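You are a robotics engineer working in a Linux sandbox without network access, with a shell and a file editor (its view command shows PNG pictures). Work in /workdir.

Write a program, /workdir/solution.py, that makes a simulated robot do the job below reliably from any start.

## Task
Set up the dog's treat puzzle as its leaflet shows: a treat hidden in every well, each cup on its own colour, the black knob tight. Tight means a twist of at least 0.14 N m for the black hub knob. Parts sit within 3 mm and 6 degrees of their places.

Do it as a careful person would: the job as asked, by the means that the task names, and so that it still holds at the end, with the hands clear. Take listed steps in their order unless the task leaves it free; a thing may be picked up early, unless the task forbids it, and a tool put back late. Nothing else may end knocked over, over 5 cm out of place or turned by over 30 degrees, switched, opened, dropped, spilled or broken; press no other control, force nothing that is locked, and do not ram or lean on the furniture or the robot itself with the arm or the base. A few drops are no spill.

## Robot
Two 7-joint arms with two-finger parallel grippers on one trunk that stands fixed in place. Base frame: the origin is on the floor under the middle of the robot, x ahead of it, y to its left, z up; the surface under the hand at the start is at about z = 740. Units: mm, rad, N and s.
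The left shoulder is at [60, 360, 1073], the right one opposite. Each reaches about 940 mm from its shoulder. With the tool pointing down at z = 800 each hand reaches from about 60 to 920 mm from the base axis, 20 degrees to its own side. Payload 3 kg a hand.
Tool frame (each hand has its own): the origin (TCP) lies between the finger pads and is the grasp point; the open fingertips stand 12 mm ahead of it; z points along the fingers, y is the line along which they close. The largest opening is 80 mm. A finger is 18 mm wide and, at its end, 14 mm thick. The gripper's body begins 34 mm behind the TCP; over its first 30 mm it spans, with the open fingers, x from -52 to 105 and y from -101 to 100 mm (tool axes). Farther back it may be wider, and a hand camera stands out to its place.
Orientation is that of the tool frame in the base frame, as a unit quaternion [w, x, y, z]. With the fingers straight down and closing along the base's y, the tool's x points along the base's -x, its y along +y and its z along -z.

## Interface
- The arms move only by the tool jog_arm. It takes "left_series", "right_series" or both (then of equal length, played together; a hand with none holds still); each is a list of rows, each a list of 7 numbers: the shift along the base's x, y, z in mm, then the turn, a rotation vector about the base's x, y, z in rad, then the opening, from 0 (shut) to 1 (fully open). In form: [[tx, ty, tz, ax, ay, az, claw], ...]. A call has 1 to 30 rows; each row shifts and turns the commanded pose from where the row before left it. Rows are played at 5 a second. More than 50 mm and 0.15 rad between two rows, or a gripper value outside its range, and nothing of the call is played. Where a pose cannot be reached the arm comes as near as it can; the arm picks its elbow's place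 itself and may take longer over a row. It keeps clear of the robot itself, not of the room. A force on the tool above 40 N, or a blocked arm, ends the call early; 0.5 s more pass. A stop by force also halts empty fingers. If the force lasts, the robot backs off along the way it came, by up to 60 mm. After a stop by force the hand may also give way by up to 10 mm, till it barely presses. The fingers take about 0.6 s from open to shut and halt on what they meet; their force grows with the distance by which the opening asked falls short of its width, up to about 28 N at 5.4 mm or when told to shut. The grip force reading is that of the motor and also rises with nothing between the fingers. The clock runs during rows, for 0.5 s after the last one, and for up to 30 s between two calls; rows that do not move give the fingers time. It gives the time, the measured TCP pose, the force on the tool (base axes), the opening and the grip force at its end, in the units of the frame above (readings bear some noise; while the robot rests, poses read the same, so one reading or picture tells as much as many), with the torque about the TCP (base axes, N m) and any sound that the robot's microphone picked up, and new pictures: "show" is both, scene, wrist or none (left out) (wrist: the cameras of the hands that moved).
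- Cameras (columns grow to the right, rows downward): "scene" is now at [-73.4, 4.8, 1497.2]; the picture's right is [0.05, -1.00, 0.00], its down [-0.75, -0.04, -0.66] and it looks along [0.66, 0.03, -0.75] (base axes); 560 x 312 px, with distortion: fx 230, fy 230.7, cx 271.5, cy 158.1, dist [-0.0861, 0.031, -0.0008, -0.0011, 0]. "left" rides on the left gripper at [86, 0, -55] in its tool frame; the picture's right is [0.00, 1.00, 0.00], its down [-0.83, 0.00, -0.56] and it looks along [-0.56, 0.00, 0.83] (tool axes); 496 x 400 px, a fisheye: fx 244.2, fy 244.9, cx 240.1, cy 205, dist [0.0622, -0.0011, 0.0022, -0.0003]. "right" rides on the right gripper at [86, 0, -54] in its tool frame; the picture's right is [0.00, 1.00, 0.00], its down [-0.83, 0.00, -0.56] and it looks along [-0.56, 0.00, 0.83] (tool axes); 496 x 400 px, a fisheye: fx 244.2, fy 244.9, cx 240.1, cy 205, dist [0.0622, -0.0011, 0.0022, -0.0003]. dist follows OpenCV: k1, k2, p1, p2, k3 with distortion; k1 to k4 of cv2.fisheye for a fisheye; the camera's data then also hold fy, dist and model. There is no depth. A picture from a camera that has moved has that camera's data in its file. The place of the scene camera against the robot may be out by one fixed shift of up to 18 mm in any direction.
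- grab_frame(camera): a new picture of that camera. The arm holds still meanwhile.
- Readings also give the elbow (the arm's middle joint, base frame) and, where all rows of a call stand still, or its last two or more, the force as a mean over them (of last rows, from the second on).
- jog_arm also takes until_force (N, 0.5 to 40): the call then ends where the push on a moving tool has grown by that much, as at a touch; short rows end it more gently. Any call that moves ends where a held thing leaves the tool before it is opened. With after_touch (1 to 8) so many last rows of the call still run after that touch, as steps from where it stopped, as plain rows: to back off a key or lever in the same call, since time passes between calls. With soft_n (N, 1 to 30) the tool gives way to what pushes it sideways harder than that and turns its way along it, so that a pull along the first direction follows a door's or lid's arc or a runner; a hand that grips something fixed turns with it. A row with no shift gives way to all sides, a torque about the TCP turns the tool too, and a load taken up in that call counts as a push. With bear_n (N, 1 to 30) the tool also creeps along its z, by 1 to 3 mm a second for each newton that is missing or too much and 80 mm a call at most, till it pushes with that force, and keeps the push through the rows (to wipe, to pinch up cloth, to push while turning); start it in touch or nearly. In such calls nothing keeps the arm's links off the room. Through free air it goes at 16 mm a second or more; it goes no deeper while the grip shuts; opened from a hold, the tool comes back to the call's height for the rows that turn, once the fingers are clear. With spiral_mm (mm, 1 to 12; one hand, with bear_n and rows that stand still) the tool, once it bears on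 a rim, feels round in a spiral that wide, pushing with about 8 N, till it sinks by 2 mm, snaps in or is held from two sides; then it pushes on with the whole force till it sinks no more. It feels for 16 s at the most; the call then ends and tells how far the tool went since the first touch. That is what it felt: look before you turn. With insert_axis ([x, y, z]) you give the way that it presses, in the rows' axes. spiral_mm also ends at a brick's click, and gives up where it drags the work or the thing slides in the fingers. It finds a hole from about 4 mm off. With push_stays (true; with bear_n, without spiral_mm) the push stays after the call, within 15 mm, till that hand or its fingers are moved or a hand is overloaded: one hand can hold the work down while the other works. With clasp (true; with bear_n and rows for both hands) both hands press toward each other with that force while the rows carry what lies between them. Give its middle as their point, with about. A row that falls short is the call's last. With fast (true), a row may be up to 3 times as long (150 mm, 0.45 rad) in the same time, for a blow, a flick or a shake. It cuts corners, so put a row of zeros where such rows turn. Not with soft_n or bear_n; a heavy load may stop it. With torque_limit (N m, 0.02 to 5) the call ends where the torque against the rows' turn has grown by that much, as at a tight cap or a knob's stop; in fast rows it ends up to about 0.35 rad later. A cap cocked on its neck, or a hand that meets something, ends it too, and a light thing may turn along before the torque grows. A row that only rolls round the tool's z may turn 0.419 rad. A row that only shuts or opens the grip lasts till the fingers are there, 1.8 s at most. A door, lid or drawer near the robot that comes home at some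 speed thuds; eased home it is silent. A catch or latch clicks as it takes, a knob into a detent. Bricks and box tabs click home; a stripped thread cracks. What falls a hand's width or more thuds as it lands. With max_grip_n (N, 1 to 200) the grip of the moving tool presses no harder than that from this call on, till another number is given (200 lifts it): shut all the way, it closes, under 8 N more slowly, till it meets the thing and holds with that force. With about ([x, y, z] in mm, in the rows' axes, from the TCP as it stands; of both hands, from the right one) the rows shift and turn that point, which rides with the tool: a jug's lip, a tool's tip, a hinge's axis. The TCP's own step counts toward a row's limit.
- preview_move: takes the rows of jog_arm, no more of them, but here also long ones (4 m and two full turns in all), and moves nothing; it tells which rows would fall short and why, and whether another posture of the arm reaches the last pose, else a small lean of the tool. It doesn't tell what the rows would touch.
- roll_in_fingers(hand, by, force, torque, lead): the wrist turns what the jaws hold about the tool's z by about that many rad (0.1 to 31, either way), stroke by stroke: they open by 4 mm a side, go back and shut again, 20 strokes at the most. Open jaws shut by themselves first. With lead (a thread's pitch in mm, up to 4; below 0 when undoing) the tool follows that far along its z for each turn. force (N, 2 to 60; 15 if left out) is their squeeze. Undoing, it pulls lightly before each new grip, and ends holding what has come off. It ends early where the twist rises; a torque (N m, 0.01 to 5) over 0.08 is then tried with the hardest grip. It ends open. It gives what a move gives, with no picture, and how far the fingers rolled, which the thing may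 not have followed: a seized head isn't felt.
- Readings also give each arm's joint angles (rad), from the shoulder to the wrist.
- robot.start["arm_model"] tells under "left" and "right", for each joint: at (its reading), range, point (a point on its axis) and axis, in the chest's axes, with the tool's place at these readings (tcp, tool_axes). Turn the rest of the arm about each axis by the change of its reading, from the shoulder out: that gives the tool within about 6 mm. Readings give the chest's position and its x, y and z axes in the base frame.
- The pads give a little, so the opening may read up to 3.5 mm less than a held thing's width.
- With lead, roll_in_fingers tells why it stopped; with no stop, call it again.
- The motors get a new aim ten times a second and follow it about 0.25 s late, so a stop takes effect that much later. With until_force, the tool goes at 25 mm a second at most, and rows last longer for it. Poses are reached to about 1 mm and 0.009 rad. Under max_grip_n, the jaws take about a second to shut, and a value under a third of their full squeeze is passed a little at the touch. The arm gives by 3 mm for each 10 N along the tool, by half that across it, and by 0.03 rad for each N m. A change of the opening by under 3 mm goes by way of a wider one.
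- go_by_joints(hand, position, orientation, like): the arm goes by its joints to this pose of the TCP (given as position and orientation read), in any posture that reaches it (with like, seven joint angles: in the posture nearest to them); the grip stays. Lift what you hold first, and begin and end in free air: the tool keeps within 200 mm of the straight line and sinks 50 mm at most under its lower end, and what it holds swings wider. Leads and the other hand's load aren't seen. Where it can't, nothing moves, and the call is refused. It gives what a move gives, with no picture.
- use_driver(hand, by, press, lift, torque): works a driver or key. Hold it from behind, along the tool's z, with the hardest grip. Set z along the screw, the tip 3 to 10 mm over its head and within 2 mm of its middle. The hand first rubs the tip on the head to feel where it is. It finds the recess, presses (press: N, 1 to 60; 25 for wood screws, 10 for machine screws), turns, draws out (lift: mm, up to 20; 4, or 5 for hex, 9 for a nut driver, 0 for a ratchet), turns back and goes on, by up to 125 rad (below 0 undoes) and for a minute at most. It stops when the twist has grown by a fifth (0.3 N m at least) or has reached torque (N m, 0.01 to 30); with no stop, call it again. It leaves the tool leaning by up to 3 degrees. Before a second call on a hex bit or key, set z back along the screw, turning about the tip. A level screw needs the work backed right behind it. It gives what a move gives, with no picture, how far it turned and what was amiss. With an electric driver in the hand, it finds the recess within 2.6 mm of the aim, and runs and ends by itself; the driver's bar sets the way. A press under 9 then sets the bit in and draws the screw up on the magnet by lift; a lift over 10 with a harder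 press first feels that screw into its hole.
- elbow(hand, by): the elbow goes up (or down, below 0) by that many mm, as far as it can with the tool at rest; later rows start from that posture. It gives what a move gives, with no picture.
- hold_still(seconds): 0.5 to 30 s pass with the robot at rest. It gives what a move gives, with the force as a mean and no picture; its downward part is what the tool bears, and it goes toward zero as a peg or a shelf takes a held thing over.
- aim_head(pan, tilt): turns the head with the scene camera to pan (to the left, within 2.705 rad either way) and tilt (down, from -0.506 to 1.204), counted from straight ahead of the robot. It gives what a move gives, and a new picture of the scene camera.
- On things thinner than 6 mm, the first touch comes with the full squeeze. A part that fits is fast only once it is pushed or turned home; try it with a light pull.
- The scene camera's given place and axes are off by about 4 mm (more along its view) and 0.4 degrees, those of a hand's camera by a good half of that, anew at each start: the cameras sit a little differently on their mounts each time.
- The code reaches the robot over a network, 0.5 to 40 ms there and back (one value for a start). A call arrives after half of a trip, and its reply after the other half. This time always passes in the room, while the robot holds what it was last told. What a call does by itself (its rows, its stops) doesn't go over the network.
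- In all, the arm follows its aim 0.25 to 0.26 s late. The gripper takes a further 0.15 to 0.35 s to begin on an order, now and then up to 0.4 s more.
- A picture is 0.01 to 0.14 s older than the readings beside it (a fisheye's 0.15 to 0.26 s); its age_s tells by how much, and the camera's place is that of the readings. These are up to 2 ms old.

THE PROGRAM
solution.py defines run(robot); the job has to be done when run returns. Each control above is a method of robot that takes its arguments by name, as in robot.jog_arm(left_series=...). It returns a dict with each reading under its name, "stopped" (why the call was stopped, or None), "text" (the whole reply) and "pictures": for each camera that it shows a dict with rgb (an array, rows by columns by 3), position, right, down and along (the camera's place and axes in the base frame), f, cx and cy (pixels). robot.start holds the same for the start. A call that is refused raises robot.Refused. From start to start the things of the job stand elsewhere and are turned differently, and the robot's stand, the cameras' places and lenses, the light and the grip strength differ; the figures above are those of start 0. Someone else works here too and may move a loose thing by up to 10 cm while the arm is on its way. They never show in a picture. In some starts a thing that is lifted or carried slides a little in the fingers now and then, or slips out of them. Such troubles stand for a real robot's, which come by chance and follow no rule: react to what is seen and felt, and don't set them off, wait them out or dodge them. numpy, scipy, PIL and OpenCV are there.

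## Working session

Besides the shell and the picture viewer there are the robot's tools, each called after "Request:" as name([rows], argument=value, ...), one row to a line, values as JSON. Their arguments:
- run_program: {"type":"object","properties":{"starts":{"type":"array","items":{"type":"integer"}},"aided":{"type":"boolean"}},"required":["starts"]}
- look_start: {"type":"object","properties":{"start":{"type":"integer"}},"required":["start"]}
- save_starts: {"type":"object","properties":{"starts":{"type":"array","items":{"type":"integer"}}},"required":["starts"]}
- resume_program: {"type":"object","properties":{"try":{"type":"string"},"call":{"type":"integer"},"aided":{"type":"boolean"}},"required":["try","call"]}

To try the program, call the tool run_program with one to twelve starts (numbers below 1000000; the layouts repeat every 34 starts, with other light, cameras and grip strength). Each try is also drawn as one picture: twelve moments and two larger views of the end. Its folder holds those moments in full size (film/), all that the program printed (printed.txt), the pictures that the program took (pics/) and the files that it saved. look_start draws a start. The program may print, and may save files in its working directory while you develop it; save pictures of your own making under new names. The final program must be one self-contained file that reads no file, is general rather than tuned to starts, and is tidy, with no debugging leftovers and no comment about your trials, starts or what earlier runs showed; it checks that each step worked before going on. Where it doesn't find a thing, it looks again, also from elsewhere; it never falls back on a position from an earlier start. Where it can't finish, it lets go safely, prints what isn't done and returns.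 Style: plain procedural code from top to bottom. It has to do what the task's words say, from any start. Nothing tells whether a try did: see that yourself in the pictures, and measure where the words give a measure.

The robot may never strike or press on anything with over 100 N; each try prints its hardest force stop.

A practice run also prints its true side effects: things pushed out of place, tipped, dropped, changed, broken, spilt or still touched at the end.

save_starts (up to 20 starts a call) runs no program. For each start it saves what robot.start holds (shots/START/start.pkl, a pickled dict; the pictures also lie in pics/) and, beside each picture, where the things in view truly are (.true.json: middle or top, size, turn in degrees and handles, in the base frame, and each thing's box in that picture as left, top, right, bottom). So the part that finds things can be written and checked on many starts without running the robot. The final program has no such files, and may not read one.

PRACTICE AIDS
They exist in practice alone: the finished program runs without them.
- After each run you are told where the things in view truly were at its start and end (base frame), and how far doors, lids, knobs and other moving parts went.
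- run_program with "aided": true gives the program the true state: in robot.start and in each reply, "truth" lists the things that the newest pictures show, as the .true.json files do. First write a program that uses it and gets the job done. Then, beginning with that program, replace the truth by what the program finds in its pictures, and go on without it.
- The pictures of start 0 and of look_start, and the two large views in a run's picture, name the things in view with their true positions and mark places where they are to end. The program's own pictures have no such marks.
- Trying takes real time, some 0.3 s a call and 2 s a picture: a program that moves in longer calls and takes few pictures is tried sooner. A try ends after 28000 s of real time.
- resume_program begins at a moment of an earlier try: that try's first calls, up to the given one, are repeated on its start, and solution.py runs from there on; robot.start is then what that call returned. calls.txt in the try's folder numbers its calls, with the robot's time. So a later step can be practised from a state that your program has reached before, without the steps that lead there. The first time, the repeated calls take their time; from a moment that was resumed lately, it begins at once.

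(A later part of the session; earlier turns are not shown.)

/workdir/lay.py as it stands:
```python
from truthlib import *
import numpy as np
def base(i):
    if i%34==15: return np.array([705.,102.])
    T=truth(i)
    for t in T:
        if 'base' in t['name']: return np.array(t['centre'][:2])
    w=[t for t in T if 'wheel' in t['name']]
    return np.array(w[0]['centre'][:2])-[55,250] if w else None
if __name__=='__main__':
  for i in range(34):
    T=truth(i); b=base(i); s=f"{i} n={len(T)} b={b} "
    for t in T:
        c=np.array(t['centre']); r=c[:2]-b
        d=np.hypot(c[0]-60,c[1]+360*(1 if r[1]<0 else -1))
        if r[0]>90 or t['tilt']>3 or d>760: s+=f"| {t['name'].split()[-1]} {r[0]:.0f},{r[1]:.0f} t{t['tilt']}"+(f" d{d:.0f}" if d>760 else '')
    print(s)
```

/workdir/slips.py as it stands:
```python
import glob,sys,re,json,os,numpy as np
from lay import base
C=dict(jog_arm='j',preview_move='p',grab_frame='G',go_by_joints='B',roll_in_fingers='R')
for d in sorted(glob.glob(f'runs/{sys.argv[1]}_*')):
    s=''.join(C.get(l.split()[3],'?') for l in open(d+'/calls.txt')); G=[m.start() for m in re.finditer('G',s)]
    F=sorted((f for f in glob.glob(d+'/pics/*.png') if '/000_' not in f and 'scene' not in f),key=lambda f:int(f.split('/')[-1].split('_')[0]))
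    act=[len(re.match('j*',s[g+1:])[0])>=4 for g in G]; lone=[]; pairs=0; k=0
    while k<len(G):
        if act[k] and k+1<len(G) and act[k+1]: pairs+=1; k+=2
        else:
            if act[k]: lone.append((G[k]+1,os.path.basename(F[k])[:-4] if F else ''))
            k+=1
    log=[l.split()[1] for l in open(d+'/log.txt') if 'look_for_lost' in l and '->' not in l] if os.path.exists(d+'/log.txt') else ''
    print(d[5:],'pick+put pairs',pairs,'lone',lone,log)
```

Request:
run_program(starts=[324,325,326,327,328,329,330,331,332,333,334,335], aided=false)

```text
start 324: the program ran to its end; ended at 1059 s after 809 calls; force stops 0; side effects: none; picture: runs/041_start324/film.png
truly, at the start (base frame, mm): liver treat middle [498.0, 371.0, 757.0], turned 89.0 degrees; liver treat middle [395.0, 92.0, 748.0], turned -13.0 degrees; liver treat middle [369.0, 139.0, 748.0], turned -149.0 degrees; liver treat middle [443.0, -80.0, 748.0], turned -172.0 degrees; liver treat middle [509.0, 305.0, 757.0], turned -34.0 degrees; liver treat middle [477.0, 28.0, 757.0], turned 25.0 degrees; liver treat middle [469.0, 187.0, 757.0], turned -110.0 degrees; red hiding cup middle [805.0, -285.0, 762.0], turned 44.0 degrees; yellow hiding cup middle [492.0, -280.0, 766.0], turned 93.0 degrees; green hiding cup middle [720.0, -303.0, 766.0], turned -90.0 degrees; orange sliding cover middle [585.0, 267.0, 764.0], turned -90.0 degrees; white locking peg middle [465.0, -158.0, 771.0], turned 178.0 degrees; orange sliding cover middle [443.0, 313.0, 761.0], turned 115.0 degrees; white locking peg middle [793.0, -366.0, 762.0], turned 134.0 degrees; purple spinner wheel middle [710.0, 302.0, 759.0], turned -90.0 degrees; black hub knob middle [516.0, -148.0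, 757.0], turned 179.0 degrees
truly, at the end (base frame, mm): red hiding cup middle [583.0, 85.0, 793.0], turned 149.0 degrees; yellow hiding cup middle [583.0, 19.0, 793.0], turned 93.0 degrees; green hiding cup middle [729.0, 51.0, 793.0], turned -105.0 degrees; orange sliding cover middle [704.0, 147.0, 791.0], turned -90.0 degrees; white locking peg middle [665.0, 146.0, 782.0], turned -76.0 degrees; orange sliding cover middle [703.0, -43.0, 791.0], turned 90.0 degrees; white locking peg middle [665.0, -44.0, 782.0], turned 119.0 degrees; purple spinner wheel middle [653.0, 51.0, 786.0], turned -91.0 degrees; black hub knob middle [653.0, 52.0, 806.0], turned -166.0 degrees
The puzzle is set up.

start 325: the program ran to its end; ended at 1319 s after 924 calls; force stops 0; side effects: none; picture: runs/041_start325/film.png
truly, at the start (base frame, mm): liver treat middle [482.0, 91.0, 748.0], turned 71.0 degrees; liver treat middle [539.0, 119.0, 751.0], turned 83.0 degrees; liver treat middle [464.0, 155.0, 748.0], turned -35.0 degrees; liver treat middle [585.0, 261.0, 757.0], turned 6.0 degrees; liver treat middle [612.0, 44.0, 757.0], turned 152.0 degrees; liver treat middle [575.0, -106.0, 757.0], turned 92.0 degrees; liver treat middle [540.0, -52.0, 751.0], turned 95.0 degrees; red hiding cup middle [579.0, -167.0, 766.0], turned 69.0 degrees; yellow hiding cup middle [905.0, -308.0, 762.0], turned -67.0 degrees; green hiding cup middle [820.0, -303.0, 766.0], turned -90.0 degrees; orange sliding cover middle [529.0, 27.0, 755.0], turned 59.0 degrees; white locking peg middle [725.0, -163.0, 771.0], turned -90.0 degrees; orange sliding cover middle [596.0, 169.0, 764.0], turned 171.0 degrees; white locking peg middle [438.0, -28.0,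 762.0], turned 117.0 degrees; purple spinner wheel middle [810.0, 302.0, 759.0], turned -90.0 degrees; black hub knob middle [588.0, -273.0, 757.0], turned 171.0 degrees
truly, at the end (base frame, mm): liver treat middle [683.0, 87.0, 767.0], turned -68.0 degrees; liver treat middle [683.0, 19.0, 767.0], turned -99.0 degrees; red hiding cup middle [683.0, 86.0, 793.0], turned 129.0 degrees; yellow hiding cup middle [684.0, 18.0, 793.0], turned -4.0 degrees; green hiding cup middle [829.0, 53.0, 793.0], turned -105.0 degrees; orange sliding cover middle [804.0, -42.0, 791.0], turned 90.0 degrees; white locking peg middle [765.0, 147.0, 782.0], turned -44.0 degrees; orange sliding cover middle [804.0, 148.0, 791.0], turned -90.0 degrees; white locking peg middle [765.0, -42.0, 782.0], turned 57.0 degrees; purple spinner wheel middle [753.0, 52.0, 786.0], turned -90.0 degrees; black hub knob middle [753.0, 52.0, 806.0], turned -171.0 degrees
The puzzle is set up.

start 326: the program ran to its end; ended at 1100 s after 860 calls; force stops 0; side effects: none; picture: runs/041_start326/film.png
truly, at the start (base frame, mm): liver treat middle [495.0, 65.0, 757.0], turned 17.0 degrees; liver treat middle [366.0, -29.0, 748.0], turned -65.0 degrees; liver treat middle [371.0, 58.0, 748.0], turned -36.0 degrees; liver treat middle [383.0, 173.0, 748.0], turned 148.0 degrees; liver treat middle [496.0, -161.0, 757.0], turned -24.0 degrees; liver treat middle [489.0, -74.0, 757.0], turned -139.0 degrees; liver treat middle [466.0, -213.0, 757.0], turned -33.0 degrees; red hiding cup middle [805.0, -292.0, 762.0], turned -166.0 degrees; yellow hiding cup middle [720.0, -228.0, 766.0], turned -90.0 degrees; green hiding cup middle [720.0, -303.0, 766.0], turned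 -90.0 degrees; orange sliding cover middle [449.0, 204.0, 762.0], turned -76.0 degrees; white locking peg middle [377.0, -84.0, 762.0], turned 98.0 degrees; orange sliding cover middle [471.0, 289.0, 764.0], turned 20.0 degrees; white locking peg middle [445.0, -49.0, 762.0], turned 82.0 degrees; purple spinner wheel middle [710.0, 302.0, 759.0], turned -90.0 degrees; black hub knob middle [505.0, -279.0, 757.0], turned -8.0 degrees
truly, at the end (base frame, mm): red hiding cup middle [585.0, 86.0, 793.0], turned -46.0 degrees; yellow hiding cup middle [585.0, 16.0, 793.0], turned -90.0 degrees; green hiding cup middle [729.0, 51.0, 793.0], turned -105.0 degrees; orange sliding cover middle [705.0, 146.0, 791.0], turned -90.0 degrees; white locking peg middle [666.0, -44.0, 782.0], turned 173.0 degrees; orange sliding cover middle [704.0, -43.0, 791.0], turned 90.0 degrees; white locking peg middle [666.0, 146.0, 782.0], turned 142.0 degrees; purple spinner wheel middle [654.0, 51.0, 786.0], turned -90.0 degrees; black hub knob middle [654.0, 51.0, 806.0], turned -2.0 degrees
The puzzle is set up.

start 327: the program ran to its end; ended at 1193 s after 822 calls; force stops 0; side effects: none; picture: runs/041_start327/film.png
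truly, at the start (base frame, mm): liver treat middle [580.0, 404.0, 757.0], turned -161.0 degrees; liver treat middle [546.0, -17.0, 752.0], turned -59.0 degrees; liver treat middle [599.0, 35.0, 757.0], turned 81.0 degrees; liver treat middle [601.0, 340.0, 757.0], turned 38.0 degrees; liver treat middle [474.0, 301.0, 748.0], turned 6.0 degrees; liver treat middle [490.0, 67.0, 748.0], turned 30.0 degrees; liver treat middle [432.0, 25.0, 748.0], turned -105.0 degrees; red hiding cup middle [578.0, -156.0, 766.0], turned 123.0 degrees; yellow hiding cup middle [820.0, -178.0, 766.0], turned -90.0 degrees; green hiding cup middle [884.0, -243.0, 766.0], turned -176.0 degrees; orange sliding cover middle [491.0, 213.0, 755.0], turned 154.0 degrees; white locking peg middle [488.0, 133.0, 762.0], turned -88.0 degrees; orange sliding cover middle [685.0, 397.0, 764.0], turned -90.0 degrees; white locking peg middle [613.0, -229.0, 771.0], turned 7.0 degrees; purple spinner wheel middle [810.0, 352.0, 759.0], turned -90.0 degrees; black hub knob middle [589.0, 176.0, 757.0], turned 46.0 degrees
truly, at the end (base frame, mm): red hiding cup middle [685.0, 138.0, 793.0], turned 153.0 degrees; yellow hiding cup middle [685.0, 67.0, 793.0], turned -91.0 degrees; green hiding cup middle [830.0, 102.0, 793.0], turned -86.0 degrees; orange sliding cover middle [804.0, 6.0, 791.0], turned -90.0 degrees; white locking peg middle [767.0, 197.0, 782.0], turned -12.0 degrees; orange sliding cover middle [806.0, 197.0, 791.0], turned -90.0 degrees; white locking peg middle [767.0, 7.0, 782.0], turned -38.0 degrees; purple spinner wheel middle [755.0, 102.0, 786.0], turned -90.0 degrees; black hub knob middle [755.0, 102.0, 806.0], turned -119.0 degrees
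The puzzle is set up.

start 328: the program ran to its end; ended at 1182 s after 857 calls; force stops 0; side effects: none; picture: runs/041_start328/film.png
truly, at the start (base frame, mm): liver treat middle [448.0, -45.0, 748.0], turned -171.0 degrees; liver treat middle [443.0, -3.0, 751.0], turned 93.0 degrees; liver treat middle [509.0, 208.0, 757.0], turned 7.0 degrees; liver treat middle [360.0, 22.0, 748.0], turned -12.0 degrees; liver treat middle [396.0, -25.0, 748.0], turned -78.0 degrees; liver treat middle [521.0, -231.0, 757.0], turned 57.0 degrees; liver treat middle [360.0, -108.0, 748.0], turned 46.0 degrees; red hiding cup middle [720.0, -253.0, 766.0], turned -90.0 degrees; yellow hiding cup middle [720.0, -328.0, 766.0], turned -90.0 degrees; green hiding cup middle [818.0, -346.0, 757.0], turned 114.0 degrees; orange sliding cover middle [585.0, 167.0, 764.0], turned -90.0 degrees; white locking peg middle [417.0, -86.0, 751.0], turned -102.0 degrees; orange sliding cover middle [585.0, 247.0, 764.0], turned -90.0 degrees; white locking peg middle [468.0, -279.0, 771.0], turned 104.0 degrees; purple spinner wheel middle [710.0, 202.0, 759.0], turned -90.0 degrees; black hub knob middle [480.0, -347.0, 757.0], turned 127.0 degrees
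truly, at the end (base frame, mm): liver treat middle [585.0, -15.0, 767.0], turned -115.0 degrees; liver treat middle [730.0, -49.0, 767.0], turned 46.0 degrees; red hiding cup middle [585.0, -15.0, 793.0], turned -30.0 degrees; yellow hiding cup middle [585.0, -83.0, 793.0], turned -75.0 degrees; green hiding cup middle [730.0, -48.0, 793.0], turned 100.0 degrees; orange sliding cover middle [705.0, 46.0, 791.0], turned 90.0 degrees; white locking peg middle [667.0, 46.0, 782.0], turned 70.0 degrees; orange sliding cover middle [705.0, -144.0, 791.0], turned -90.0 degrees; white locking peg middle [667.0, -143.0, 782.0], turned 45.0 degrees; purple spinner wheel middle [654.0, -48.0, 786.0], turned -90.0 degrees; black hub knob middle [655.0, -49.0, 806.0], turned 157.0 degrees
The puzzle is set up.

start 329: the program ran to its end; ended at 1084 s after 831 calls; force stops 1, the hardest at 40 N; side effects: none; picture: runs/041_start329/film.png
truly, at the start (base frame, mm): liver treat middle [464.0, 238.0, 757.0], turned -8.0 degrees; liver treat middle [372.0, -54.0, 748.0], turned -59.0 degrees; liver treat middle [515.0, -241.0, 757.0], turned -64.0 degrees; liver treat middle [444.0, 70.0, 748.0], turned -14.0 degrees; liver treat middle [486.0, -25.0, 757.0], turned -43.0 degrees; liver treat middle [422.0, -172.0, 748.0], turned 57.0 degrees; liver treat middle [448.0, -79.0, 748.0], turned 96.0 degrees; red hiding cup middle [720.0, -253.0, 766.0], turned -90.0 degrees; yellow hiding cup middle [892.0, -350.0, 757.0], turned -173.0 degrees; green hiding cup middle [374.0, -309.0, 757.0], turned 154.0 degrees; orange sliding cover middle [585.0, 167.0, 764.0], turned -90.0 degrees; white locking peg middle [493.0, -108.0, 771.0], turned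 -27.0 degrees; orange sliding cover middle [431.0, 148.0, 755.0], turned -94.0 degrees; white locking peg middle [625.0, -333.0, 771.0], turned -90.0 degrees; purple spinner wheel middle [710.0, 202.0, 759.0], turned -90.0 degrees; black hub knob middle [545.0, -308.0, 757.0], turned -90.0 degrees
truly, at the end (base frame, mm): liver treat middle [585.0, -16.0, 767.0], turned -37.0 degrees; liver treat middle [730.0, -50.0, 767.0], turned -75.0 degrees; red hiding cup middle [586.0, -16.0, 793.0], turned -30.0 degrees; yellow hiding cup middle [585.0, -84.0, 793.0], turned -157.0 degrees; green hiding cup middle [730.0, -49.0, 793.0], turned 123.0 degrees; orange sliding cover middle [705.0, 46.0, 791.0], turned 90.0 degrees; white locking peg middle [666.0, 45.0, 782.0], turned -72.0 degrees; orange sliding cover middle [705.0, -144.0, 791.0], turned 90.0 degrees; white locking peg middle [667.0, -143.0, 782.0], turned -134.0 degrees; purple spinner wheel middle [655.0, -50.0, 786.0], turned -90.0 degrees; black hub knob middle [655.0, -49.0, 806.0], turned -59.0 degrees
The puzzle is set up.

start 330: the program ran to its end; ended at 1191 s after 850 calls; force stops 0; side effects: none; picture: runs/041_start330/film.png
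truly, at the start (base frame, mm): liver treat middle [508.0, 335.0, 757.0], turned 154.0 degrees; liver treat middle [492.0, -220.0, 757.0], turned 22.0 degrees; liver treat middle [384.0, 92.0, 748.0], turned 45.0 degrees; liver treat middle [444.0, -36.0, 748.0], turned 68.0 degrees; liver treat middle [403.0, -156.0, 748.0], turned -61.0 degrees; liver treat middle [504.0, -149.0, 757.0], turned 175.0 degrees; liver treat middle [446.0, -95.0, 751.0], turned -89.0 degrees; red hiding cup middle [720.0, -203.0, 766.0], turned -90.0 degrees; yellow hiding cup middle [879.0, -294.0, 757.0], turned 27.0 degrees; green hiding cup middle [720.0, -353.0, 766.0], turned -90.0 degrees; orange sliding cover middle [443.0, 209.0, 761.0], turned 129.0 degrees; white locking peg middle [498.0, 3.0, 771.0], turned 132.0 degrees; orange sliding cover middle [585.0, 297.0, 764.0], turned -90.0 degrees; white locking peg middle [816.0, -279.0, 762.0], turned -27.0 degrees; purple spinner wheel middle [710.0, 252.0, 759.0], turned -90.0 degrees; black hub knob middle [516.0, -321.0, 757.0], turned -42.0 degrees
truly, at the end (base frame, mm): liver treat middle [731.0, 0.0, 767.0], turned 52.0 degrees; liver treat middle [586.0, -33.0, 767.0], turned -60.0 degrees; liver treat middle [586.0, 35.0, 767.0], turned -113.0 degrees; red hiding cup middle [586.0, 34.0, 793.0], turned -30.0 degrees; yellow hiding cup middle [584.0, -34.0, 793.0], turned 42.0 degrees; green hiding cup middle [730.0, 1.0, 793.0], turned -105.0 degrees; orange sliding cover middle [705.0, 95.0, 791.0], turned 90.0 degrees; white locking peg middle [667.0, 96.0, 782.0], turned -168.0 degrees; orange sliding cover middle [705.0, -93.0, 791.0], turned -90.0 degrees; white locking peg middle [667.0, -94.0, 782.0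], turned -27.0 degrees; purple spinner wheel middle [655.0, 1.0, 786.0], turned -90.0 degrees; black hub knob middle [655.0, 1.0, 806.0], turned -27.0 degrees
The puzzle is set up.

start 331: the program ran to its end; ended at 1077 s after 817 calls; force stops 0; side effects: none; picture: runs/041_start331/film.png
truly, at the start (base frame, mm): liver treat middle [478.0, 49.0, 748.0], turned -35.0 degrees; liver treat middle [407.0, -40.0, 748.0], turned -109.0 degrees; liver treat middle [420.0, 141.0, 748.0], turned -130.0 degrees; liver treat middle [495.0, -213.0, 748.0], turned 170.0 degrees; liver treat middle [552.0, -71.0, 757.0], turned 113.0 degrees; liver treat middle [543.0, -133.0, 757.0], turned -115.0 degrees; liver treat middle [431.0, 45.0, 748.0], turned 26.0 degrees; red hiding cup middle [896.0, -315.0, 757.0], turned -9.0 degrees; yellow hiding cup middle [770.0, -328.0, 766.0], turned -90.0 degrees; green hiding cup middle [558.0, -341.0, 766.0], turned 141.0 degrees; orange sliding cover middle [467.0, -113.0, 755.0], turned -84.0 degrees; white locking peg middle [675.0, -263.0, 771.0], turned -90.0 degrees; orange sliding cover middle [502.0, 214.0, 762.0], turned 104.0 degrees; white locking peg middle [675.0, -333.0, 771.0], turned -90.0 degrees; purple spinner wheel middle [760.0, 202.0, 759.0], turned -90.0 degrees; black hub knob middle [554.0, -235.0, 757.0], turned 31.0 degrees
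truly, at the end (base frame, mm): liver treat middle [634.0, -15.0, 767.0], turned -160.0 degrees; liver treat middle [778.0, -48.0, 767.0], turned 11.0 degrees; red hiding cup middle [635.0, -15.0, 793.0], turned 81.0 degrees; yellow hiding cup middle [635.0, -82.0, 793.0], turned -75.0 degrees; green hiding cup middle [780.0, -49.0, 793.0], turned 126.0 degrees; orange sliding cover middle [754.0, -143.0, 791.0], turned -90.0 degrees; white locking peg middle [716.0, 47.0, 782.0], turned -121.0 degrees; orange sliding cover middle [755.0, 46.0, 791.0], turned 90.0 degrees; white locking peg middle [716.0, -144.0, 782.0], turned -135.0 degrees; purple spinner wheel middle [704.0, -48.0, 786.0], turned -91.0 degrees; black hub knob middle [704.0, -49.0, 806.0], turned 46.0 degrees
The puzzle is set up.

start 332: the program ran to its end; ended at 1039 s after 746 calls; force stops 1, the hardest at 40 N; side effects: none; picture: runs/041_start332/film.png
truly, at the start (base frame, mm): liver treat middle [399.0, 198.0, 748.0], turned -143.0 degrees; liver treat middle [457.0, 277.0, 748.0], turned 66.0 degrees; liver treat middle [515.0, 348.0, 757.0], turned 46.0 degrees; liver treat middle [544.0, -35.0, 757.0], turned 110.0 degrees; liver treat middle [548.0, 413.0, 757.0], turned -78.0 degrees; liver treat middle [553.0, 200.0, 757.0], turned 54.0 degrees; liver treat middle [450.0, 153.0, 748.0], turned 104.0 degrees; red hiding cup middle [524.0, 75.0, 766.0], turned -174.0 degrees; yellow hiding cup middle [770.0, -128.0, 766.0], turned -90.0 degrees; green hiding cup middle [835.0, -210.0, 766.0], turned 90.0 degrees; orange sliding cover middle [635.0, 367.0, 764.0], turned -90.0 degrees; white locking peg middle [463.0, 95.0, 762.0], turned 36.0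 degrees; orange sliding cover middle [635.0, 447.0, 764.0], turned -90.0 degrees; white locking peg middle [847.0, -147.0, 762.0], turned 105.0 degrees; purple spinner wheel middle [760.0, 402.0, 759.0], turned -90.0 degrees; black hub knob middle [428.0, 8.0, 749.0], turned -47.0 degrees
truly, at the end (base frame, mm): red hiding cup middle [633.0, 186.0, 793.0], turned -130.0 degrees; yellow hiding cup middle [633.0, 117.0, 793.0], turned -90.0 degrees; green hiding cup middle [780.0, 151.0, 793.0], turned 60.0 degrees; orange sliding cover middle [754.0, 245.0, 791.0], turned -90.0 degrees; white locking peg middle [717.0, 246.0, 782.0], turned 95.0 degrees; orange sliding cover middle [754.0, 57.0, 791.0], turned -90.0 degrees; white locking peg middle [715.0, 57.0, 782.0], turned 75.0 degrees; purple spinner wheel middle [704.0, 151.0, 786.0], turned -90.0 degrees; black hub knob middle [704.0, 151.0, 806.0], turned -17.0 degrees
The puzzle is set up.

start 333: the program ran to its end; ended at 1087 s after 777 calls; force stops 0; side effects: none; picture: runs/041_start333/film.png
truly, at the start (base frame, mm): liver treat middle [420.0, 142.0, 748.0], turned -63.0 degrees; liver treat middle [493.0, 357.0, 748.0], turned -62.0 degrees; liver treat middle [499.0, -101.0, 748.0], turned -77.0 degrees; liver treat middle [553.0, 62.0, 757.0], turned -56.0 degrees; liver treat middle [497.0, 82.0, 748.0], turned 131.0 degrees; liver treat middle [518.0, 2.0, 757.0], turned 41.0 degrees; liver treat middle [498.0, 142.0, 751.0], turned -89.0 degrees; red hiding cup middle [770.0, -103.0, 766.0], turned -90.0 degrees; yellow hiding cup middle [770.0, -178.0, 766.0], turned -90.0 degrees; green hiding cup middle [857.0, -230.0, 762.0], turned 147.0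 degrees; orange sliding cover middle [515.0, 200.0, 764.0], turned 86.0 degrees; white locking peg middle [569.0, -133.0, 771.0], turned 6.0 degrees; orange sliding cover middle [635.0, 397.0, 764.0], turned -90.0 degrees; white locking peg middle [877.0, -156.0, 762.0], turned -75.0 degrees; purple spinner wheel middle [760.0, 352.0, 759.0], turned -90.0 degrees; black hub knob middle [523.0, -151.0, 757.0], turned 157.0 degrees
truly, at the end (base frame, mm): red hiding cup middle [635.0, 135.0, 793.0], turned -30.0 degrees; yellow hiding cup middle [633.0, 67.0, 793.0], turned -90.0 degrees; green hiding cup middle [780.0, 102.0, 793.0], turned 169.0 degrees; orange sliding cover middle [754.0, 196.0, 791.0], turned 90.0 degrees; white locking peg middle [716.0, 197.0, 782.0], turned 81.0 degrees; orange sliding cover middle [754.0, 7.0, 791.0], turned -90.0 degrees; white locking peg middle [715.0, 7.0, 782.0], turned -120.0 degrees; purple spinner wheel middle [704.0, 102.0, 786.0], turned -89.0 degrees; black hub knob middle [704.0, 102.0, 806.0], turned -167.0 degrees
The puzzle is set up.

start 334: the program ran to its end; ended at 1097 s after 774 calls; force stops 0; side effects: none; picture: runs/041_start334/film.png
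truly, at the start (base frame, mm): liver treat middle [604.0, 190.0, 757.0], turned -178.0 degrees; liver treat middle [607.0, 388.0, 757.0], turned -118.0 degrees; liver treat middle [466.0, 103.0, 748.0], turned -83.0 degrees; liver treat middle [529.0, 207.0, 748.0], turned 47.0 degrees; liver treat middle [584.0, 116.0, 757.0], turned -65.0 degrees; liver treat middle [512.0, 142.0, 748.0], turned 110.0 degrees; liver treat middle [547.0, -122.0, 748.0], turned 132.0 degrees; red hiding cup middle [820.0, -103.0, 766.0], turned -90.0 degrees; yellow hiding cup middle [906.0, -197.0, 762.0], turned 99.0 degrees; green hiding cup middle [820.0, -253.0, 766.0], turned -90.0 degrees; orange sliding cover middle [535.0, 354.0, 759.0], turned 90.0 degrees; white locking peg middle [725.0, -113.0, 771.0], turned -90.0 degrees; orange sliding cover middle [473.0, 274.0, 755.0], turned 29.0 degrees; white locking peg middle [600.0, -158.0, 771.0], turned -21.0 degrees; purple spinner wheel middle [810.0, 352.0, 759.0], turned -90.0 degrees; black hub knob middle [550.0, -52.0, 754.0], turned 102.0 degrees
truly, at the end (base frame, mm): red hiding cup middle [685.0, 135.0, 793.0], turned -75.0 degrees; yellow hiding cup middle [683.0, 66.0, 793.0], turned 149.0 degrees; green hiding cup middle [829.0, 101.0, 793.0], turned -16.0 degrees; orange sliding cover middle [804.0, 195.0, 791.0], turned 90.0 degrees; white locking peg middle [766.0, 195.0, 782.0], turned -30.0 degrees; orange sliding cover middle [804.0, 6.0, 791.0], turned 90.0 degrees; white locking peg middle [765.0, 6.0, 782.0], turned 38.0 degrees; purple spinner wheel middle [753.0, 101.0, 786.0], turned -90.0 degrees; black hub knob middle [754.0, 101.0, 806.0], turned 41.0 degrees
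The puzzle is set up.

start 335: the program ran to its end; ended at 1162 s after 837 calls; force stops 0; side effects: none; picture: runs/041_start335/film.png
truly, at the start (base frame, mm): liver treat middle [544.0, 195.0, 757.0], turned 74.0 degrees; liver treat middle [418.0, 95.0, 748.0], turned 49.0 degrees; liver treat middle [560.0, 408.0, 757.0], turned -9.0 degrees; liver treat middle [423.0, 234.0, 748.0], turned -179.0 degrees; liver treat middle [454.0, -31.0, 748.0], turned -167.0 degrees; liver treat middle [550.0, 139.0, 757.0], turned -107.0 degrees; liver treat middle [513.0, -125.0, 757.0], turned -94.0 degrees; red hiding cup middle [770.0, -53.0, 766.0], turned -90.0 degrees; yellow hiding cup middle [770.0, -128.0, 766.0], turned -90.0 degrees; green hiding cup middle [770.0, -203.0, 766.0], turned -90.0 degrees; orange sliding cover middle [495.0, 261.0, 761.0], turned -55.0 degrees; white locking peg middle [463.0, 41.0, 762.0], turned -161.0 degrees; orange sliding cover middle [635.0, 447.0, 764.0], turned -90.0 degrees; white locking peg middle [559.0, -139.0, 771.0], turned -131.0 degrees; purple spinner wheel middle [760.0, 402.0, 759.0], turned -90.0 degrees; black hub knob middle [534.0, -31.0, 757.0], turned -40.0 degrees
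truly, at the end (base frame, mm): red hiding cup middle [635.0, 186.0, 793.0], turned -45.0 degrees; yellow hiding cup middle [634.0, 118.0, 793.0], turned -90.0 degrees; green hiding cup middle [780.0, 152.0, 793.0], turned -121.0 degrees; orange sliding cover middle [755.0, 247.0, 791.0], turned 90.0 degrees; white locking peg middle [716.0, 246.0, 782.0], turned -158.0 degrees; orange sliding cover middle [755.0, 57.0, 791.0], turned -90.0 degrees; white locking peg middle [716.0, 58.0, 782.0], turned -71.0 degrees; purple spinner wheel middle [704.0, 152.0, 786.0], turned -90.0 degrees; black hub knob middle [704.0, 152.0, 806.0], turned 0.0 degrees
The puzzle is set up.
```

```bash
cd /workdir && python3 slips.py 041; for s in 329 332; do ls runs/041_start$s; grep -n -v -E '^[0-9]+ [0-9.]+ s [a-z_]+$' runs/041_start$s/calls.txt | head; done; cat ver2.py; python3 ver2.py 041
```

```text
041_start324 pick+put pairs 16 lone [] 
041_start325 pick+put pairs 19 lone [] 
041_start326 pick+put pairs 16 lone [(209, '236_left')] 
041_start327 pick+put pairs 17 lone [] 
041_start328 pick+put pairs 17 lone [] 
041_start329 pick+put pairs 16 lone [] 
041_start330 pick+put pairs 17 lone [(86, '103_left')] 
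041_start331 pick+put pairs 16 lone [(83, '098_right')] 
041_start332 pick+put pairs 16 lone [] 
041_start333 pick+put pairs 17 lone [] 
041_start334 pick+put pairs 17 lone [] 
041_start335 pick+put pairs 16 lone [(464, '505_left')] 
calls.txt
film
film.png
pics
printed.txt
solution.py
calls.txt
film
film.png
pics
printed.txt
solution.py
import numpy as np, devlib, glob, json, sys, cv2
from PIL import Image
from lay import base
m=devlib.loadsol()
G=np.stack([*np.mgrid[22:-22:-.7,22:-22:-.7]],-1); G=np.concatenate([G,np.full(G.shape[:2]+(1,),-2.)],-1); R=np.linalg.norm(G[...,:2],axis=-1)
def brown(im):
    q=im.astype(float)+4; return (q[...,0]>1.3*q[...,1])&(q[...,0]<2.3*q[...,1])&(q[...,0]>1.25*q[...,2])&(q[...,2]>0.55*q[...,1])
rows=[]
for d in sorted(glob.glob(f'runs/{sys.argv[1]}_*')):
    n=int(d.split('start')[1]); b=np.r_[base(n%34),776.]; best=[(-9,None)]*7
    for f in sorted((f for f in glob.glob(d+'/pics/*.png') if 'scene' not in f),key=lambda f:int(f.split('/')[-1].split('_')[0])):
        p=json.load(open(f[:-3]+'json')); p['pose']=m.given_pose(p)
        if np.linalg.norm((p['pose'][0]-b)[:2])>260: continue
        rgb=np.array(Image.open(f).convert('RGB'))
        for k,w in enumerate(m.WELLS):
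            at=b+[*w,0]; v=p['pose'][0]-at; im=cv2.remap(rgb,m.project(p,G+at).astype(np.float32),None,cv2.INTER_LINEAR); B=brown(im)
            s=B[R<8].mean()-2*B[R>20].mean()+2*v[2]/np.linalg.norm(v)
            if s>best[k][0]: best[k]=s,im
    lab=np.zeros_like(best[0][1]); cv2.putText(lab,str(n),(4,36),0,0.7,(255,255,0),2); rows.append(np.hstack([lab]+[x[1] for x in best]))
if len(rows)%2: rows.append(rows[0]*0)
h=len(rows)//2; Image.fromarray(np.hstack([np.vstack(rows[:h]),np.vstack(rows[h:])])).save('view/v.png')
```

```bash
cd /workdir && sed -n 1130,1520p solution.py
```

```text
# ---------------------------------------------------------------- planning grips

# For each kind: the height on its axis at which the pads hold it; the most that the tool may be pitched against it
# when it is set in, and the slant from which it rights itself (degrees); the heights above its place at which it
# may be let go; how far above its place it can first touch.
HANDLING = dict(treat=(6, 30, 30, (10.5, 12, 14, 16.5, 18.5, 20.5, 23, 25), 23), cover=(5, 30, 8, [0], 7),
                peg=(11.5, 60, 0, (0, 3, 6), 16), wheel=(4, 30, 8, [0], 32), knob=(1, 0, 15, [0], 4),
                **dict.fromkeys(CUPS, (5, 45, 10, (0, 3), 7)))
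PADS_AT, PITCH, SLANT, LET_GO, ENTRY = ({kind: row[k] for kind, row in HANDLING.items()} for k in range(5))
UNDERSIDE = dict(cover=-12, peg=0, knob=-1, **dict.fromkeys(CUPS, -9))  # where the pads hold one that is upside down
SPINS = np.arange(24) * 15 * DEG


def overturned(part):
    return part['kind'] in UNDERSIDE and tilt_of(part['pose']) > 125 * DEG


def way_in(R):
    """The direction in which the open fingers come down past a part."""
    way = R[:, 1] * R[2, 1] - Z
    return way / norm(way)


def grip_width(kind, hold):
    """The width of a part along the line on which the fingers close."""
    foot, *others = (piece[0] for piece in SHAPE[kind])
    held = others[0] if others and to_local(hold, 6 * Z)[2] > foot[:, 2].max() else foot
    return round(np.ptp(to_world(hold, held)[:, 1]))


def strain(hand, pose):
    """How awkward a pose is for the arm."""
    spare, wrist = spare_reach(hand, pose), wrist_turn(hand, pose)
    twisted = abs(wrist) > WRIST_RANGE and (spare > 10 or abs(last_joint(hand, pose)) > WRIST_RANGE)
    if spare < 4 or twisted or pose[1][2, 2] > -0.45:
        return np.inf
    return 0.12 * wrist ** 2 + np.arccos(min(1, -pose[1][2, 2])) + 0.03 * max(0, 30 - spare)


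def surroundings(without=None):
    """What the fingers may come close to, and what they must keep well off."""
    others = [part for part in S['parts'] if part is not without]
    return boxed(ground()), boxed(solids_of(others) + leaflet() + fridge())


def crowding(pose, opening, around):
    """How tight it is for the hand on its way down to a pose: 0 with room to spare, inf if it would touch."""
    fingers, body = np.split(to_world(pose, hand_points(opening)), [len(finger_points(opening))])
    if gap(fingers, around[0]) < 1.3 or gap(body, around[0]) < 6:
        return np.inf
    room = 12
    for back in (0, 20, 45, 75):
        shift = way_in(pose[1]) * back
        room = min(room, gap(fingers - shift, around[1]), gap(body - shift, around[1]) - 4)
        if room < 3:
            return np.inf
    return 0.08 * (12 - room)


def cheapest(options, extra, enough):
    """The least cost and its result; options begin with a cost, extra(option) gives a further cost and a result."""
    found = [(np.inf, None)]
    for option in sorted(options, key=lambda option: option[0]):
        if option[0] >= min(cost for cost, _ in found) - 0.05 or len(found) > enough:
            break
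        cost, result = extra(option)
        if cost < np.inf:
            found.append((option[0] + cost, result))
    return min(found, key=lambda entry: entry[0])


def resting(kind, point, R):
    """The pose in which a part, turned like this, touches the ground under a point."""
    return np.array([*point[:2], floor_at(point) - corners_of(kind, (np.zeros(3), R))[:, 2].min()]), R


def best_release(hand, kind, hold, goal, slants, around, allowed=bool):
    """The cost of the best way to set a held part down at goal, and the part's pose as it is let go.

    On a spare spot the part may be let go at one of the slants (degrees); for its own place, slants is None.
    """
    if slants:
        poses = [resting(kind, goal[0], turn(Z * spin) @ turn(hold[1][1] * slant * DEG))
                 for spin in SPINS for slant in slants]
    else:
        poses = [(goal[0], goal[1] @ turn(Z * spin)) for spin in ((0, np.pi) if kind in ORIENTED else SPINS)]
    options = [(strain(hand, compose(pose, inverse(hold))) + 4 * tilt_of(compose(inverse(goal), pose)), pose)
               for pose in poses]
    heights = [0] if slants else LET_GO[kind]

    def extra(option):
        for height in heights:
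            pose = shifted(option[1], Z * height)
            cost = crowding(compose(pose, inverse(hold)), grip_width(kind, hold) + 10, around)
            if cost < np.inf and allowed(compose(pose, inverse(hold))):
                return cost + 0.15 * (height - heights[0]), pose
        return np.inf, None

    return cheapest(options, extra, 12)


def grips(part, most_pitch, skews):
    """Ways to grip a part: a cost, the tool's pose, and the part's pose in the tool once the fingers have shut.

    The tool may be spun about the part's axis and pitched about the line on which the fingers close. It may also be
    skew to the part, which then turns into line as the fingers shut; such a last resort may use the pads' edges.
    """
    kind, pose = part['kind'], part['pose']
    offsets = [(0, 0), (0, 3), (0, -3), (2.5, 0), (5, 0)] + ([] if 0 in skews else [(0, 5.5), (0, -5.5)])
    lying = tilt_of(pose) > 60 * DEG
    point, axes = to_world(pose, Z * PADS_AT[kind] * (kind == 'peg' or not lying)), pose[1]
    if overturned(part):
        point, axes = to_world(pose, Z * UNDERSIDE[kind]), pose[1] @ DOWN
    for spin in SPINS[::6] if kind == 'cover' else SPINS:
        for pitch in [pitch for pitch in np.arange(-150, 151, 7.5) if abs(pitch) <= most_pitch]:
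            R = axes @ turn(Z * spin) @ DOWN @ turn(Y * pitch * DEG)
            if R[2, 2] > -0.45 or abs(R[2, 1]) > (0.3 if lying else 0.62):
                continue
            way = way_in(R)
            depth = 6 * R[:, 2] @ way + 9 * abs(R[:, 0] @ way)
            for lift, aside in offsets:
                offset = -6 * R[:, 2] - lift * way + aside * np.cross(way, R[:, 1])
                cost = 1.5 * (abs(pitch) * DEG + (kind == 'cover') * np.sin(spin) ** 2) + 0.25 * lift + 0.1 * abs(aside)
                for skew in skews if depth - lift > 5 else ():
                    askew = turn(np.cross(pose[1][:, 2], R[:, 1]) * skew * DEG * (2 if lying else 1))
                    yield (cost + 5 * abs(skew) * DEG, (point + askew @ offset, askew @ R),
                           compose(inverse((point + offset, R)), pose))


def alike(plan, hand, grip):
    """Whether a grip is much the same as that of a plan."""
    offset, R = compose(inverse(grip), plan['grip'])
    return hand == plan['hand'] and norm(offset) < 15 and norm(turn_vector(R)) < 0.3


def best_grip(part, most_pitch, skews, around, barred, sequel):
    """The plan of the best grip, or None; sequel(hand, hold) gives the cost of what follows, and where that is."""
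    kind, own, sequels = part['kind'], boxed(solids_of([part])), {}

    def extra(option):
        _, hand, grip, hold = option
        key = hand, *np.round(hold[0]), *np.round(hold[1][:, 2], 2), *np.round(hold[1][1] * (kind in ORIENTED), 2)
        if sequels.get(key, [0])[0] == np.inf or any(alike(plan, hand, grip) for plan in barred):
            return np.inf, None
        for slack in (18, 10):
            opening = min(80, grip_width(kind, hold) + slack)
            cost = crowding(grip, opening, around) + 0.05 * (18 - slack)
            if cost < np.inf and gap(to_world(grip, hand_points(opening)), own) > 1.3:
                if key not in sequels:
                    sequels[key] = sequel(hand, hold)
                further, relay = sequels[key]
                return cost + further, dict(hand=hand, grip=grip, hold=hold, opening=opening, relay=relay)
        return np.inf, None

    return cheapest([(cost + strain(hand, grip) + 0.25 * (hand != S['working']), hand, grip, hold)
                     for cost, grip, hold in grips(part, most_pitch, skews) for hand in HANDS], extra, 30)[1]


def direct_plan(part, goal, around, barred=()):
    """A plan that takes a part straight to its place."""
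    return best_grip(part, PITCH[part['kind']], [0], around, barred,
                     lambda hand, hold: (best_release(hand, part['kind'], hold, goal, None, around)[0], None))


def bare_points(kind, start, goal, around):
    """Level points on the table or the board with room for a part, the nearest to its way first."""
    beside = boxed([(S['base'], BODY)] + [(S['bench'], piece) for piece in HOLDERS])
    ring = lathe([(max(WIDTH[kind], np.ptp(SHAPE[kind][0][0][:, 0])) / 2 + 14, 0)])[0]
    found = []
    for point in to_world(S['bench'], grid([-320, -280, -240, -160, -90, -20], np.arange(-320, 321, 40), [0])):
        point = resting(kind, point, np.eye(3))[0]
        room = min(gap(point + ring, beside), gap(point + ring, around[1]))
        if np.ptp(floor_at(point + ring)) == 0 and floor_at(point) < S['base'][0][2] and room > 15:
            found.append((norm(point - start) + norm(point - goal[0]) - 5 * room, point))
    return [point for _, point in sorted(found, key=lambda entry: entry[0])][:30]


def upright_spots(kind, points, goal, around):
    """A few poses in which a part may stand on these points, to be taken from there straight to its place."""
    poses = (resting(kind, point, np.eye(3)) for point in points)
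    return list(islice((pose for pose in poses if direct_plan(dict(kind=kind, pose=pose), goal, around)), 4))


def best_relay(hand, kind, hold, spots, slants, around):
    """The cost of putting a held part down on the best of the spots, and that spot with the slants."""
    def extra(option):
        return best_release(hand, kind, hold, option[1], slants, around)[0], (option[1], slants)

    return cheapest([(0.15 * k, spot) for k, spot in enumerate(spots)], extra, 2)


def upright_slants(kind):
    return sorted({SLANT[kind] * share for share in (-1, -0.5, 0, 0.5, 1)})


def relay_plan(part, spots, slants, skews, around, barred=()):
    """A plan that takes a part to one of the spots."""
    return best_grip(part, 150, skews, around, barred,
                     lambda hand, hold: best_relay(hand, part['kind'], hold, spots, slants, around))


def make_plan(part, goal, barred=()):
    """Hand, grip and opening for a part, and where to put it down if it must be gripped anew; or None.

    A part goes straight to its place if it can, or to the other hand if it is upside down. Else it is first stood on
    a spare spot; one that lies where it can't be raised is first laid where it can.
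    """
    kind, around = part['kind'], surroundings(part)
    if overturned(part):
        plan = best_grip(part, 23, [0], around, barred, lambda hand, hold: (0, None))
    else:
        plan = direct_plan(part, goal, around, barred)
    if plan:
        return plan
    points = bare_points(kind, part['pose'][0], goal, around)
    spots, slants = upright_spots(kind, points, goal, around), upright_slants(kind)
    plan = relay_plan(part, spots, slants, [0], around, barred)
    if not plan and tilt_of(part['pose']) > 60 * DEG:
        laid = (dict(kind=kind, pose=resting(kind, point, turn(Z * way * DEG) @ turn(Y * np.pi / 2)))
                for point in points[:8] for way in (180, 120, 240))
        good = (one['pose'] for one in laid
                if direct_plan(one, goal, around) or relay_plan(one, spots, slants, [0], around))
        plan = relay_plan(part, list(islice(good, 3)), [-90, 90], [0, -6, 6], around, barred)
    return plan or relay_plan(part, spots, slants, [-12, -6, 6, 12], around, barred)


# ---------------------------------------------------------------- picking up and setting down

def settle(hand, pose, tolerance=0.6):
    """Correct the last bit of the tool's error. Returns whether it touched nothing."""
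    for _ in range(5):
        here = tool(hand)
        if norm(pose[0] - here[0]) < tolerance:
            break
        nearer = here[0] + 0.8 * (pose[0] - here[0]), turn(0.6 * turn_vector(pose[1] @ here[1].T)) @ here[1]
        if not play(hand, [here, nearer], rest=1, until_force=4):
            return False
    return True


def descend(hand, pose):
    """Move gently to a pose, or till a second touch in the same place. Returns whether the tool got there."""
    for _ in range(8):
        before = tool(hand)[0]
        if move(hand, pose, 3, until_force=3):
            return True
        if norm(tool(hand)[0] - before) < 1.5:
            break
    return False


def holding(hand):
    return bool(S['held'][hand]) and S['reading'][hand + '_grip_width'] > 0.5 * grip_width(*S['held'][hand])


def let_go(hand):
    """Open the fingers a little and draw them up from the part."""
    set_opening(hand, min(80, S['reading'][hand + '_grip_width'] + 12))
    S['held'][hand] = None
    nudge(hand, -45 * way_in(tool(hand)[1]), 12)


def still_there(hand, part, pictures):
    """The part's pose, made finer with a picture from just over it; None if it has been moved."""
    marks, pictures = MARKS[part['kind']], pictures + [look(hand)]
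    spread = [2, 2, 0.5, FIXED, FIXED, 0.03 if part['kind'] in ORIENTED else FIXED]
    pose, shares, _ = fit(pictures, marks, part['pose'], spread, (4, 3, 2))
    likeness = shares[-1] + filled(marks, pictures[-1:], pose)
    least = 0.45 if part['kind'] == 'peg' else 0.85  # a white peg hardly shows against glare
    return pose if likeness > least and norm(pose[0] - part['pose'][0]) < 4 else None


def pick(part, plan, pictures):
    """Grip a part as planned and lift it. Returns whether the hand holds it."""
    hand, kind, way = plan['hand'], part['kind'], way_in(plan['grip'][1])
    if not travel(hand, shifted(plan['grip'], -way * (HEIGHT[kind] / 2 + 28)), plan['opening']):
        return False
    pose = still_there(hand, part, pictures)
    if pose is None:
        return False
    grip = compose(pose, compose(inverse(part['pose']), plan['grip']))
    over = shifted(grip, -way * (HEIGHT[kind] / 2 + 11 - PADS_AT[kind]))
    if move(hand, over, 5, until_force=4) and settle(hand, over, 1) and descend(hand, grip):
        settle(hand, grip, 0.8)
    if norm(tool(hand)[0] - grip[0]) < 3:
        miss = to_local(grip, tool(hand)[0]) * [1, 0, 1]
        width = set_opening(hand, 0)
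        if -7 < width - grip_width(kind, plan['hold']) < 3:
            S['held'][hand] = kind, shifted(plan['hold'], -miss)
            if nudge(hand, 20 * Z, 4, until_force=8) or not holding(hand):
                forget(part)
                return True
            S['held'][hand] = None
    set_opening(hand, plan['opening'])
    nudge(hand, -45 * way, 12)
    return False


def check_hold(picture):
    """Measure how the part sits in the fingers, in which it may have slid down."""
    hand = picture['hand']
    kind, hold = S['held'][hand]
    pose = compose(picture['tool'], hold)
    kept, shares, _ = fit([picture], MARKS[kind], pose, [0.6] * 3 + [0.01, 0.02, 0.01], (3, 2, 2), picture['tool'][1])
    tries = [fit([picture], MARKS[kind], shifted(pose, -Z * sag), [0.3, 0.3, 5] + [0.01] * 3, (9, 6, 4, 2, 2))
             for sag in (0, 5, 10)]
    slid, better, _ = max(tries, key=lambda found: found[1][0])
    S['held'][hand] = kind, compose(inverse(picture['tool']), slid if better[0] > max(0.5, shares[0] + 0.2) else kept)


def look_for_lost(hand):
    """Look round for a part that has slipped out of the fingers."""
    under = tool(hand)[0]
    under[2] = floor_at(under)
    S['held'][hand] = None
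    update(two_views(hand, under, 230), under, 220)


def carry(hand, release):
    """Carry the held part to over its pose of release. Returns whether it got there."""
    over = raised(compose(release, inverse(S['held'][hand][1])), moving_points(hand), 47)
    return holding(hand) and travel(hand, over) and holding(hand)


def height_over(hand, release):
    return (compose(tool(hand), S['held'][hand][1])[0] - release[0])[2]


def lower(hand, release, entry, force, beyond=0):
    """Lower the held part to its pose of release, gently from where it can first touch. Returns how high it stays."""
    over = shifted(compose(release, inverse(S['held'][hand][1])), Z * (entry + 4))
    if move(hand, over, 5, until_force=5) and settle(hand, over):
        nudge(hand, -Z * (height_over(hand, release) + beyond), 1.5, until_force=force)
    return height_over(hand, release)


def on_thread(hand):
    """Turn the held knob a little on its post. Returns whether it then withstands a light pull."""
    position, R = tool(hand)
    play(hand, [(position, R @ turn(Z * angle)) for angle in (0, 0.3, 0.6, 0.9)], bear_n=4)
    nudge(hand, 0.3 * max(0, S['reading'][hand + '_ft_force'][2]) * Z)
    if not nudge(hand, 4 * Z, 0.5, until_force=3):
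        return holding(hand)
    nudge(hand, -7 * Z, 1, until_force=3)
    return False


def insert(hand, release, drop):
    """Lower the held part to drop over its place, feeling for that if it meets a rim. Returns whether it is in."""
    kind = S['held'][hand][0]
    entry, beyond = max(0, ENTRY[kind] - drop), 1.5 * (drop < 1)
    high = lower(hand, release, entry, 4, beyond)
    if high > 2.5 and holding(hand):
        high = lower(hand, release, high - 1, 4, beyond)
    if high > entry + 5 or not holding(hand):
        return False
    if high < 2.5 and (kind != 'knob' or on_thread(hand)):
        return True
    play(hand, [tool(hand)], rest=3, bear_n=5, spiral_mm=2.5, insert_axis=[0, 0, -1])
    return holding(hand) and (on_thread(hand) if kind == 'knob' else height_over(hand, release) < 2.5)


def release_at(hand, goal, slants=None):
    """The best pose in which to let the held part go at goal, of those that the arm can get to; or None."""
    return best_release(hand, *S['held'][hand], goal, slants, surroundings(), lambda pose: can_travel(hand, pose))[1]


def put_down(hand, release, spot):
    """Let the held part go at a pose over a spot on the table or the board."""
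    kind = S['held'][hand][0]
    if release and carry(hand, release):
        check_hold(look(hand))
        lower(hand, release, 2, 2)
        if not S['reading']['stopped']:
            nudge(hand, -10 * Z, 1, until_force=2)
        if holding(hand):
            let_go(hand)
            S['parts'].append(dict(kind=kind, pose=spot, place=None))


def put_aside(hand, spot, slants):
    put_down(hand, release_at(hand, spot, slants), spot)


def put_away(hand, goal, origin):
    """Put down a held part that can't be set in as it is held: upright if it can be, at worst where it came from."""
    kind, around = S['held'][hand][0], surroundings()
    spots = upright_spots(kind, bare_points(kind, tool(hand)[0], goal, around), goal, around)
    for slants in (upright_slants(kind), [-90, -45, 45, 90]):
        for spot in spots:
```

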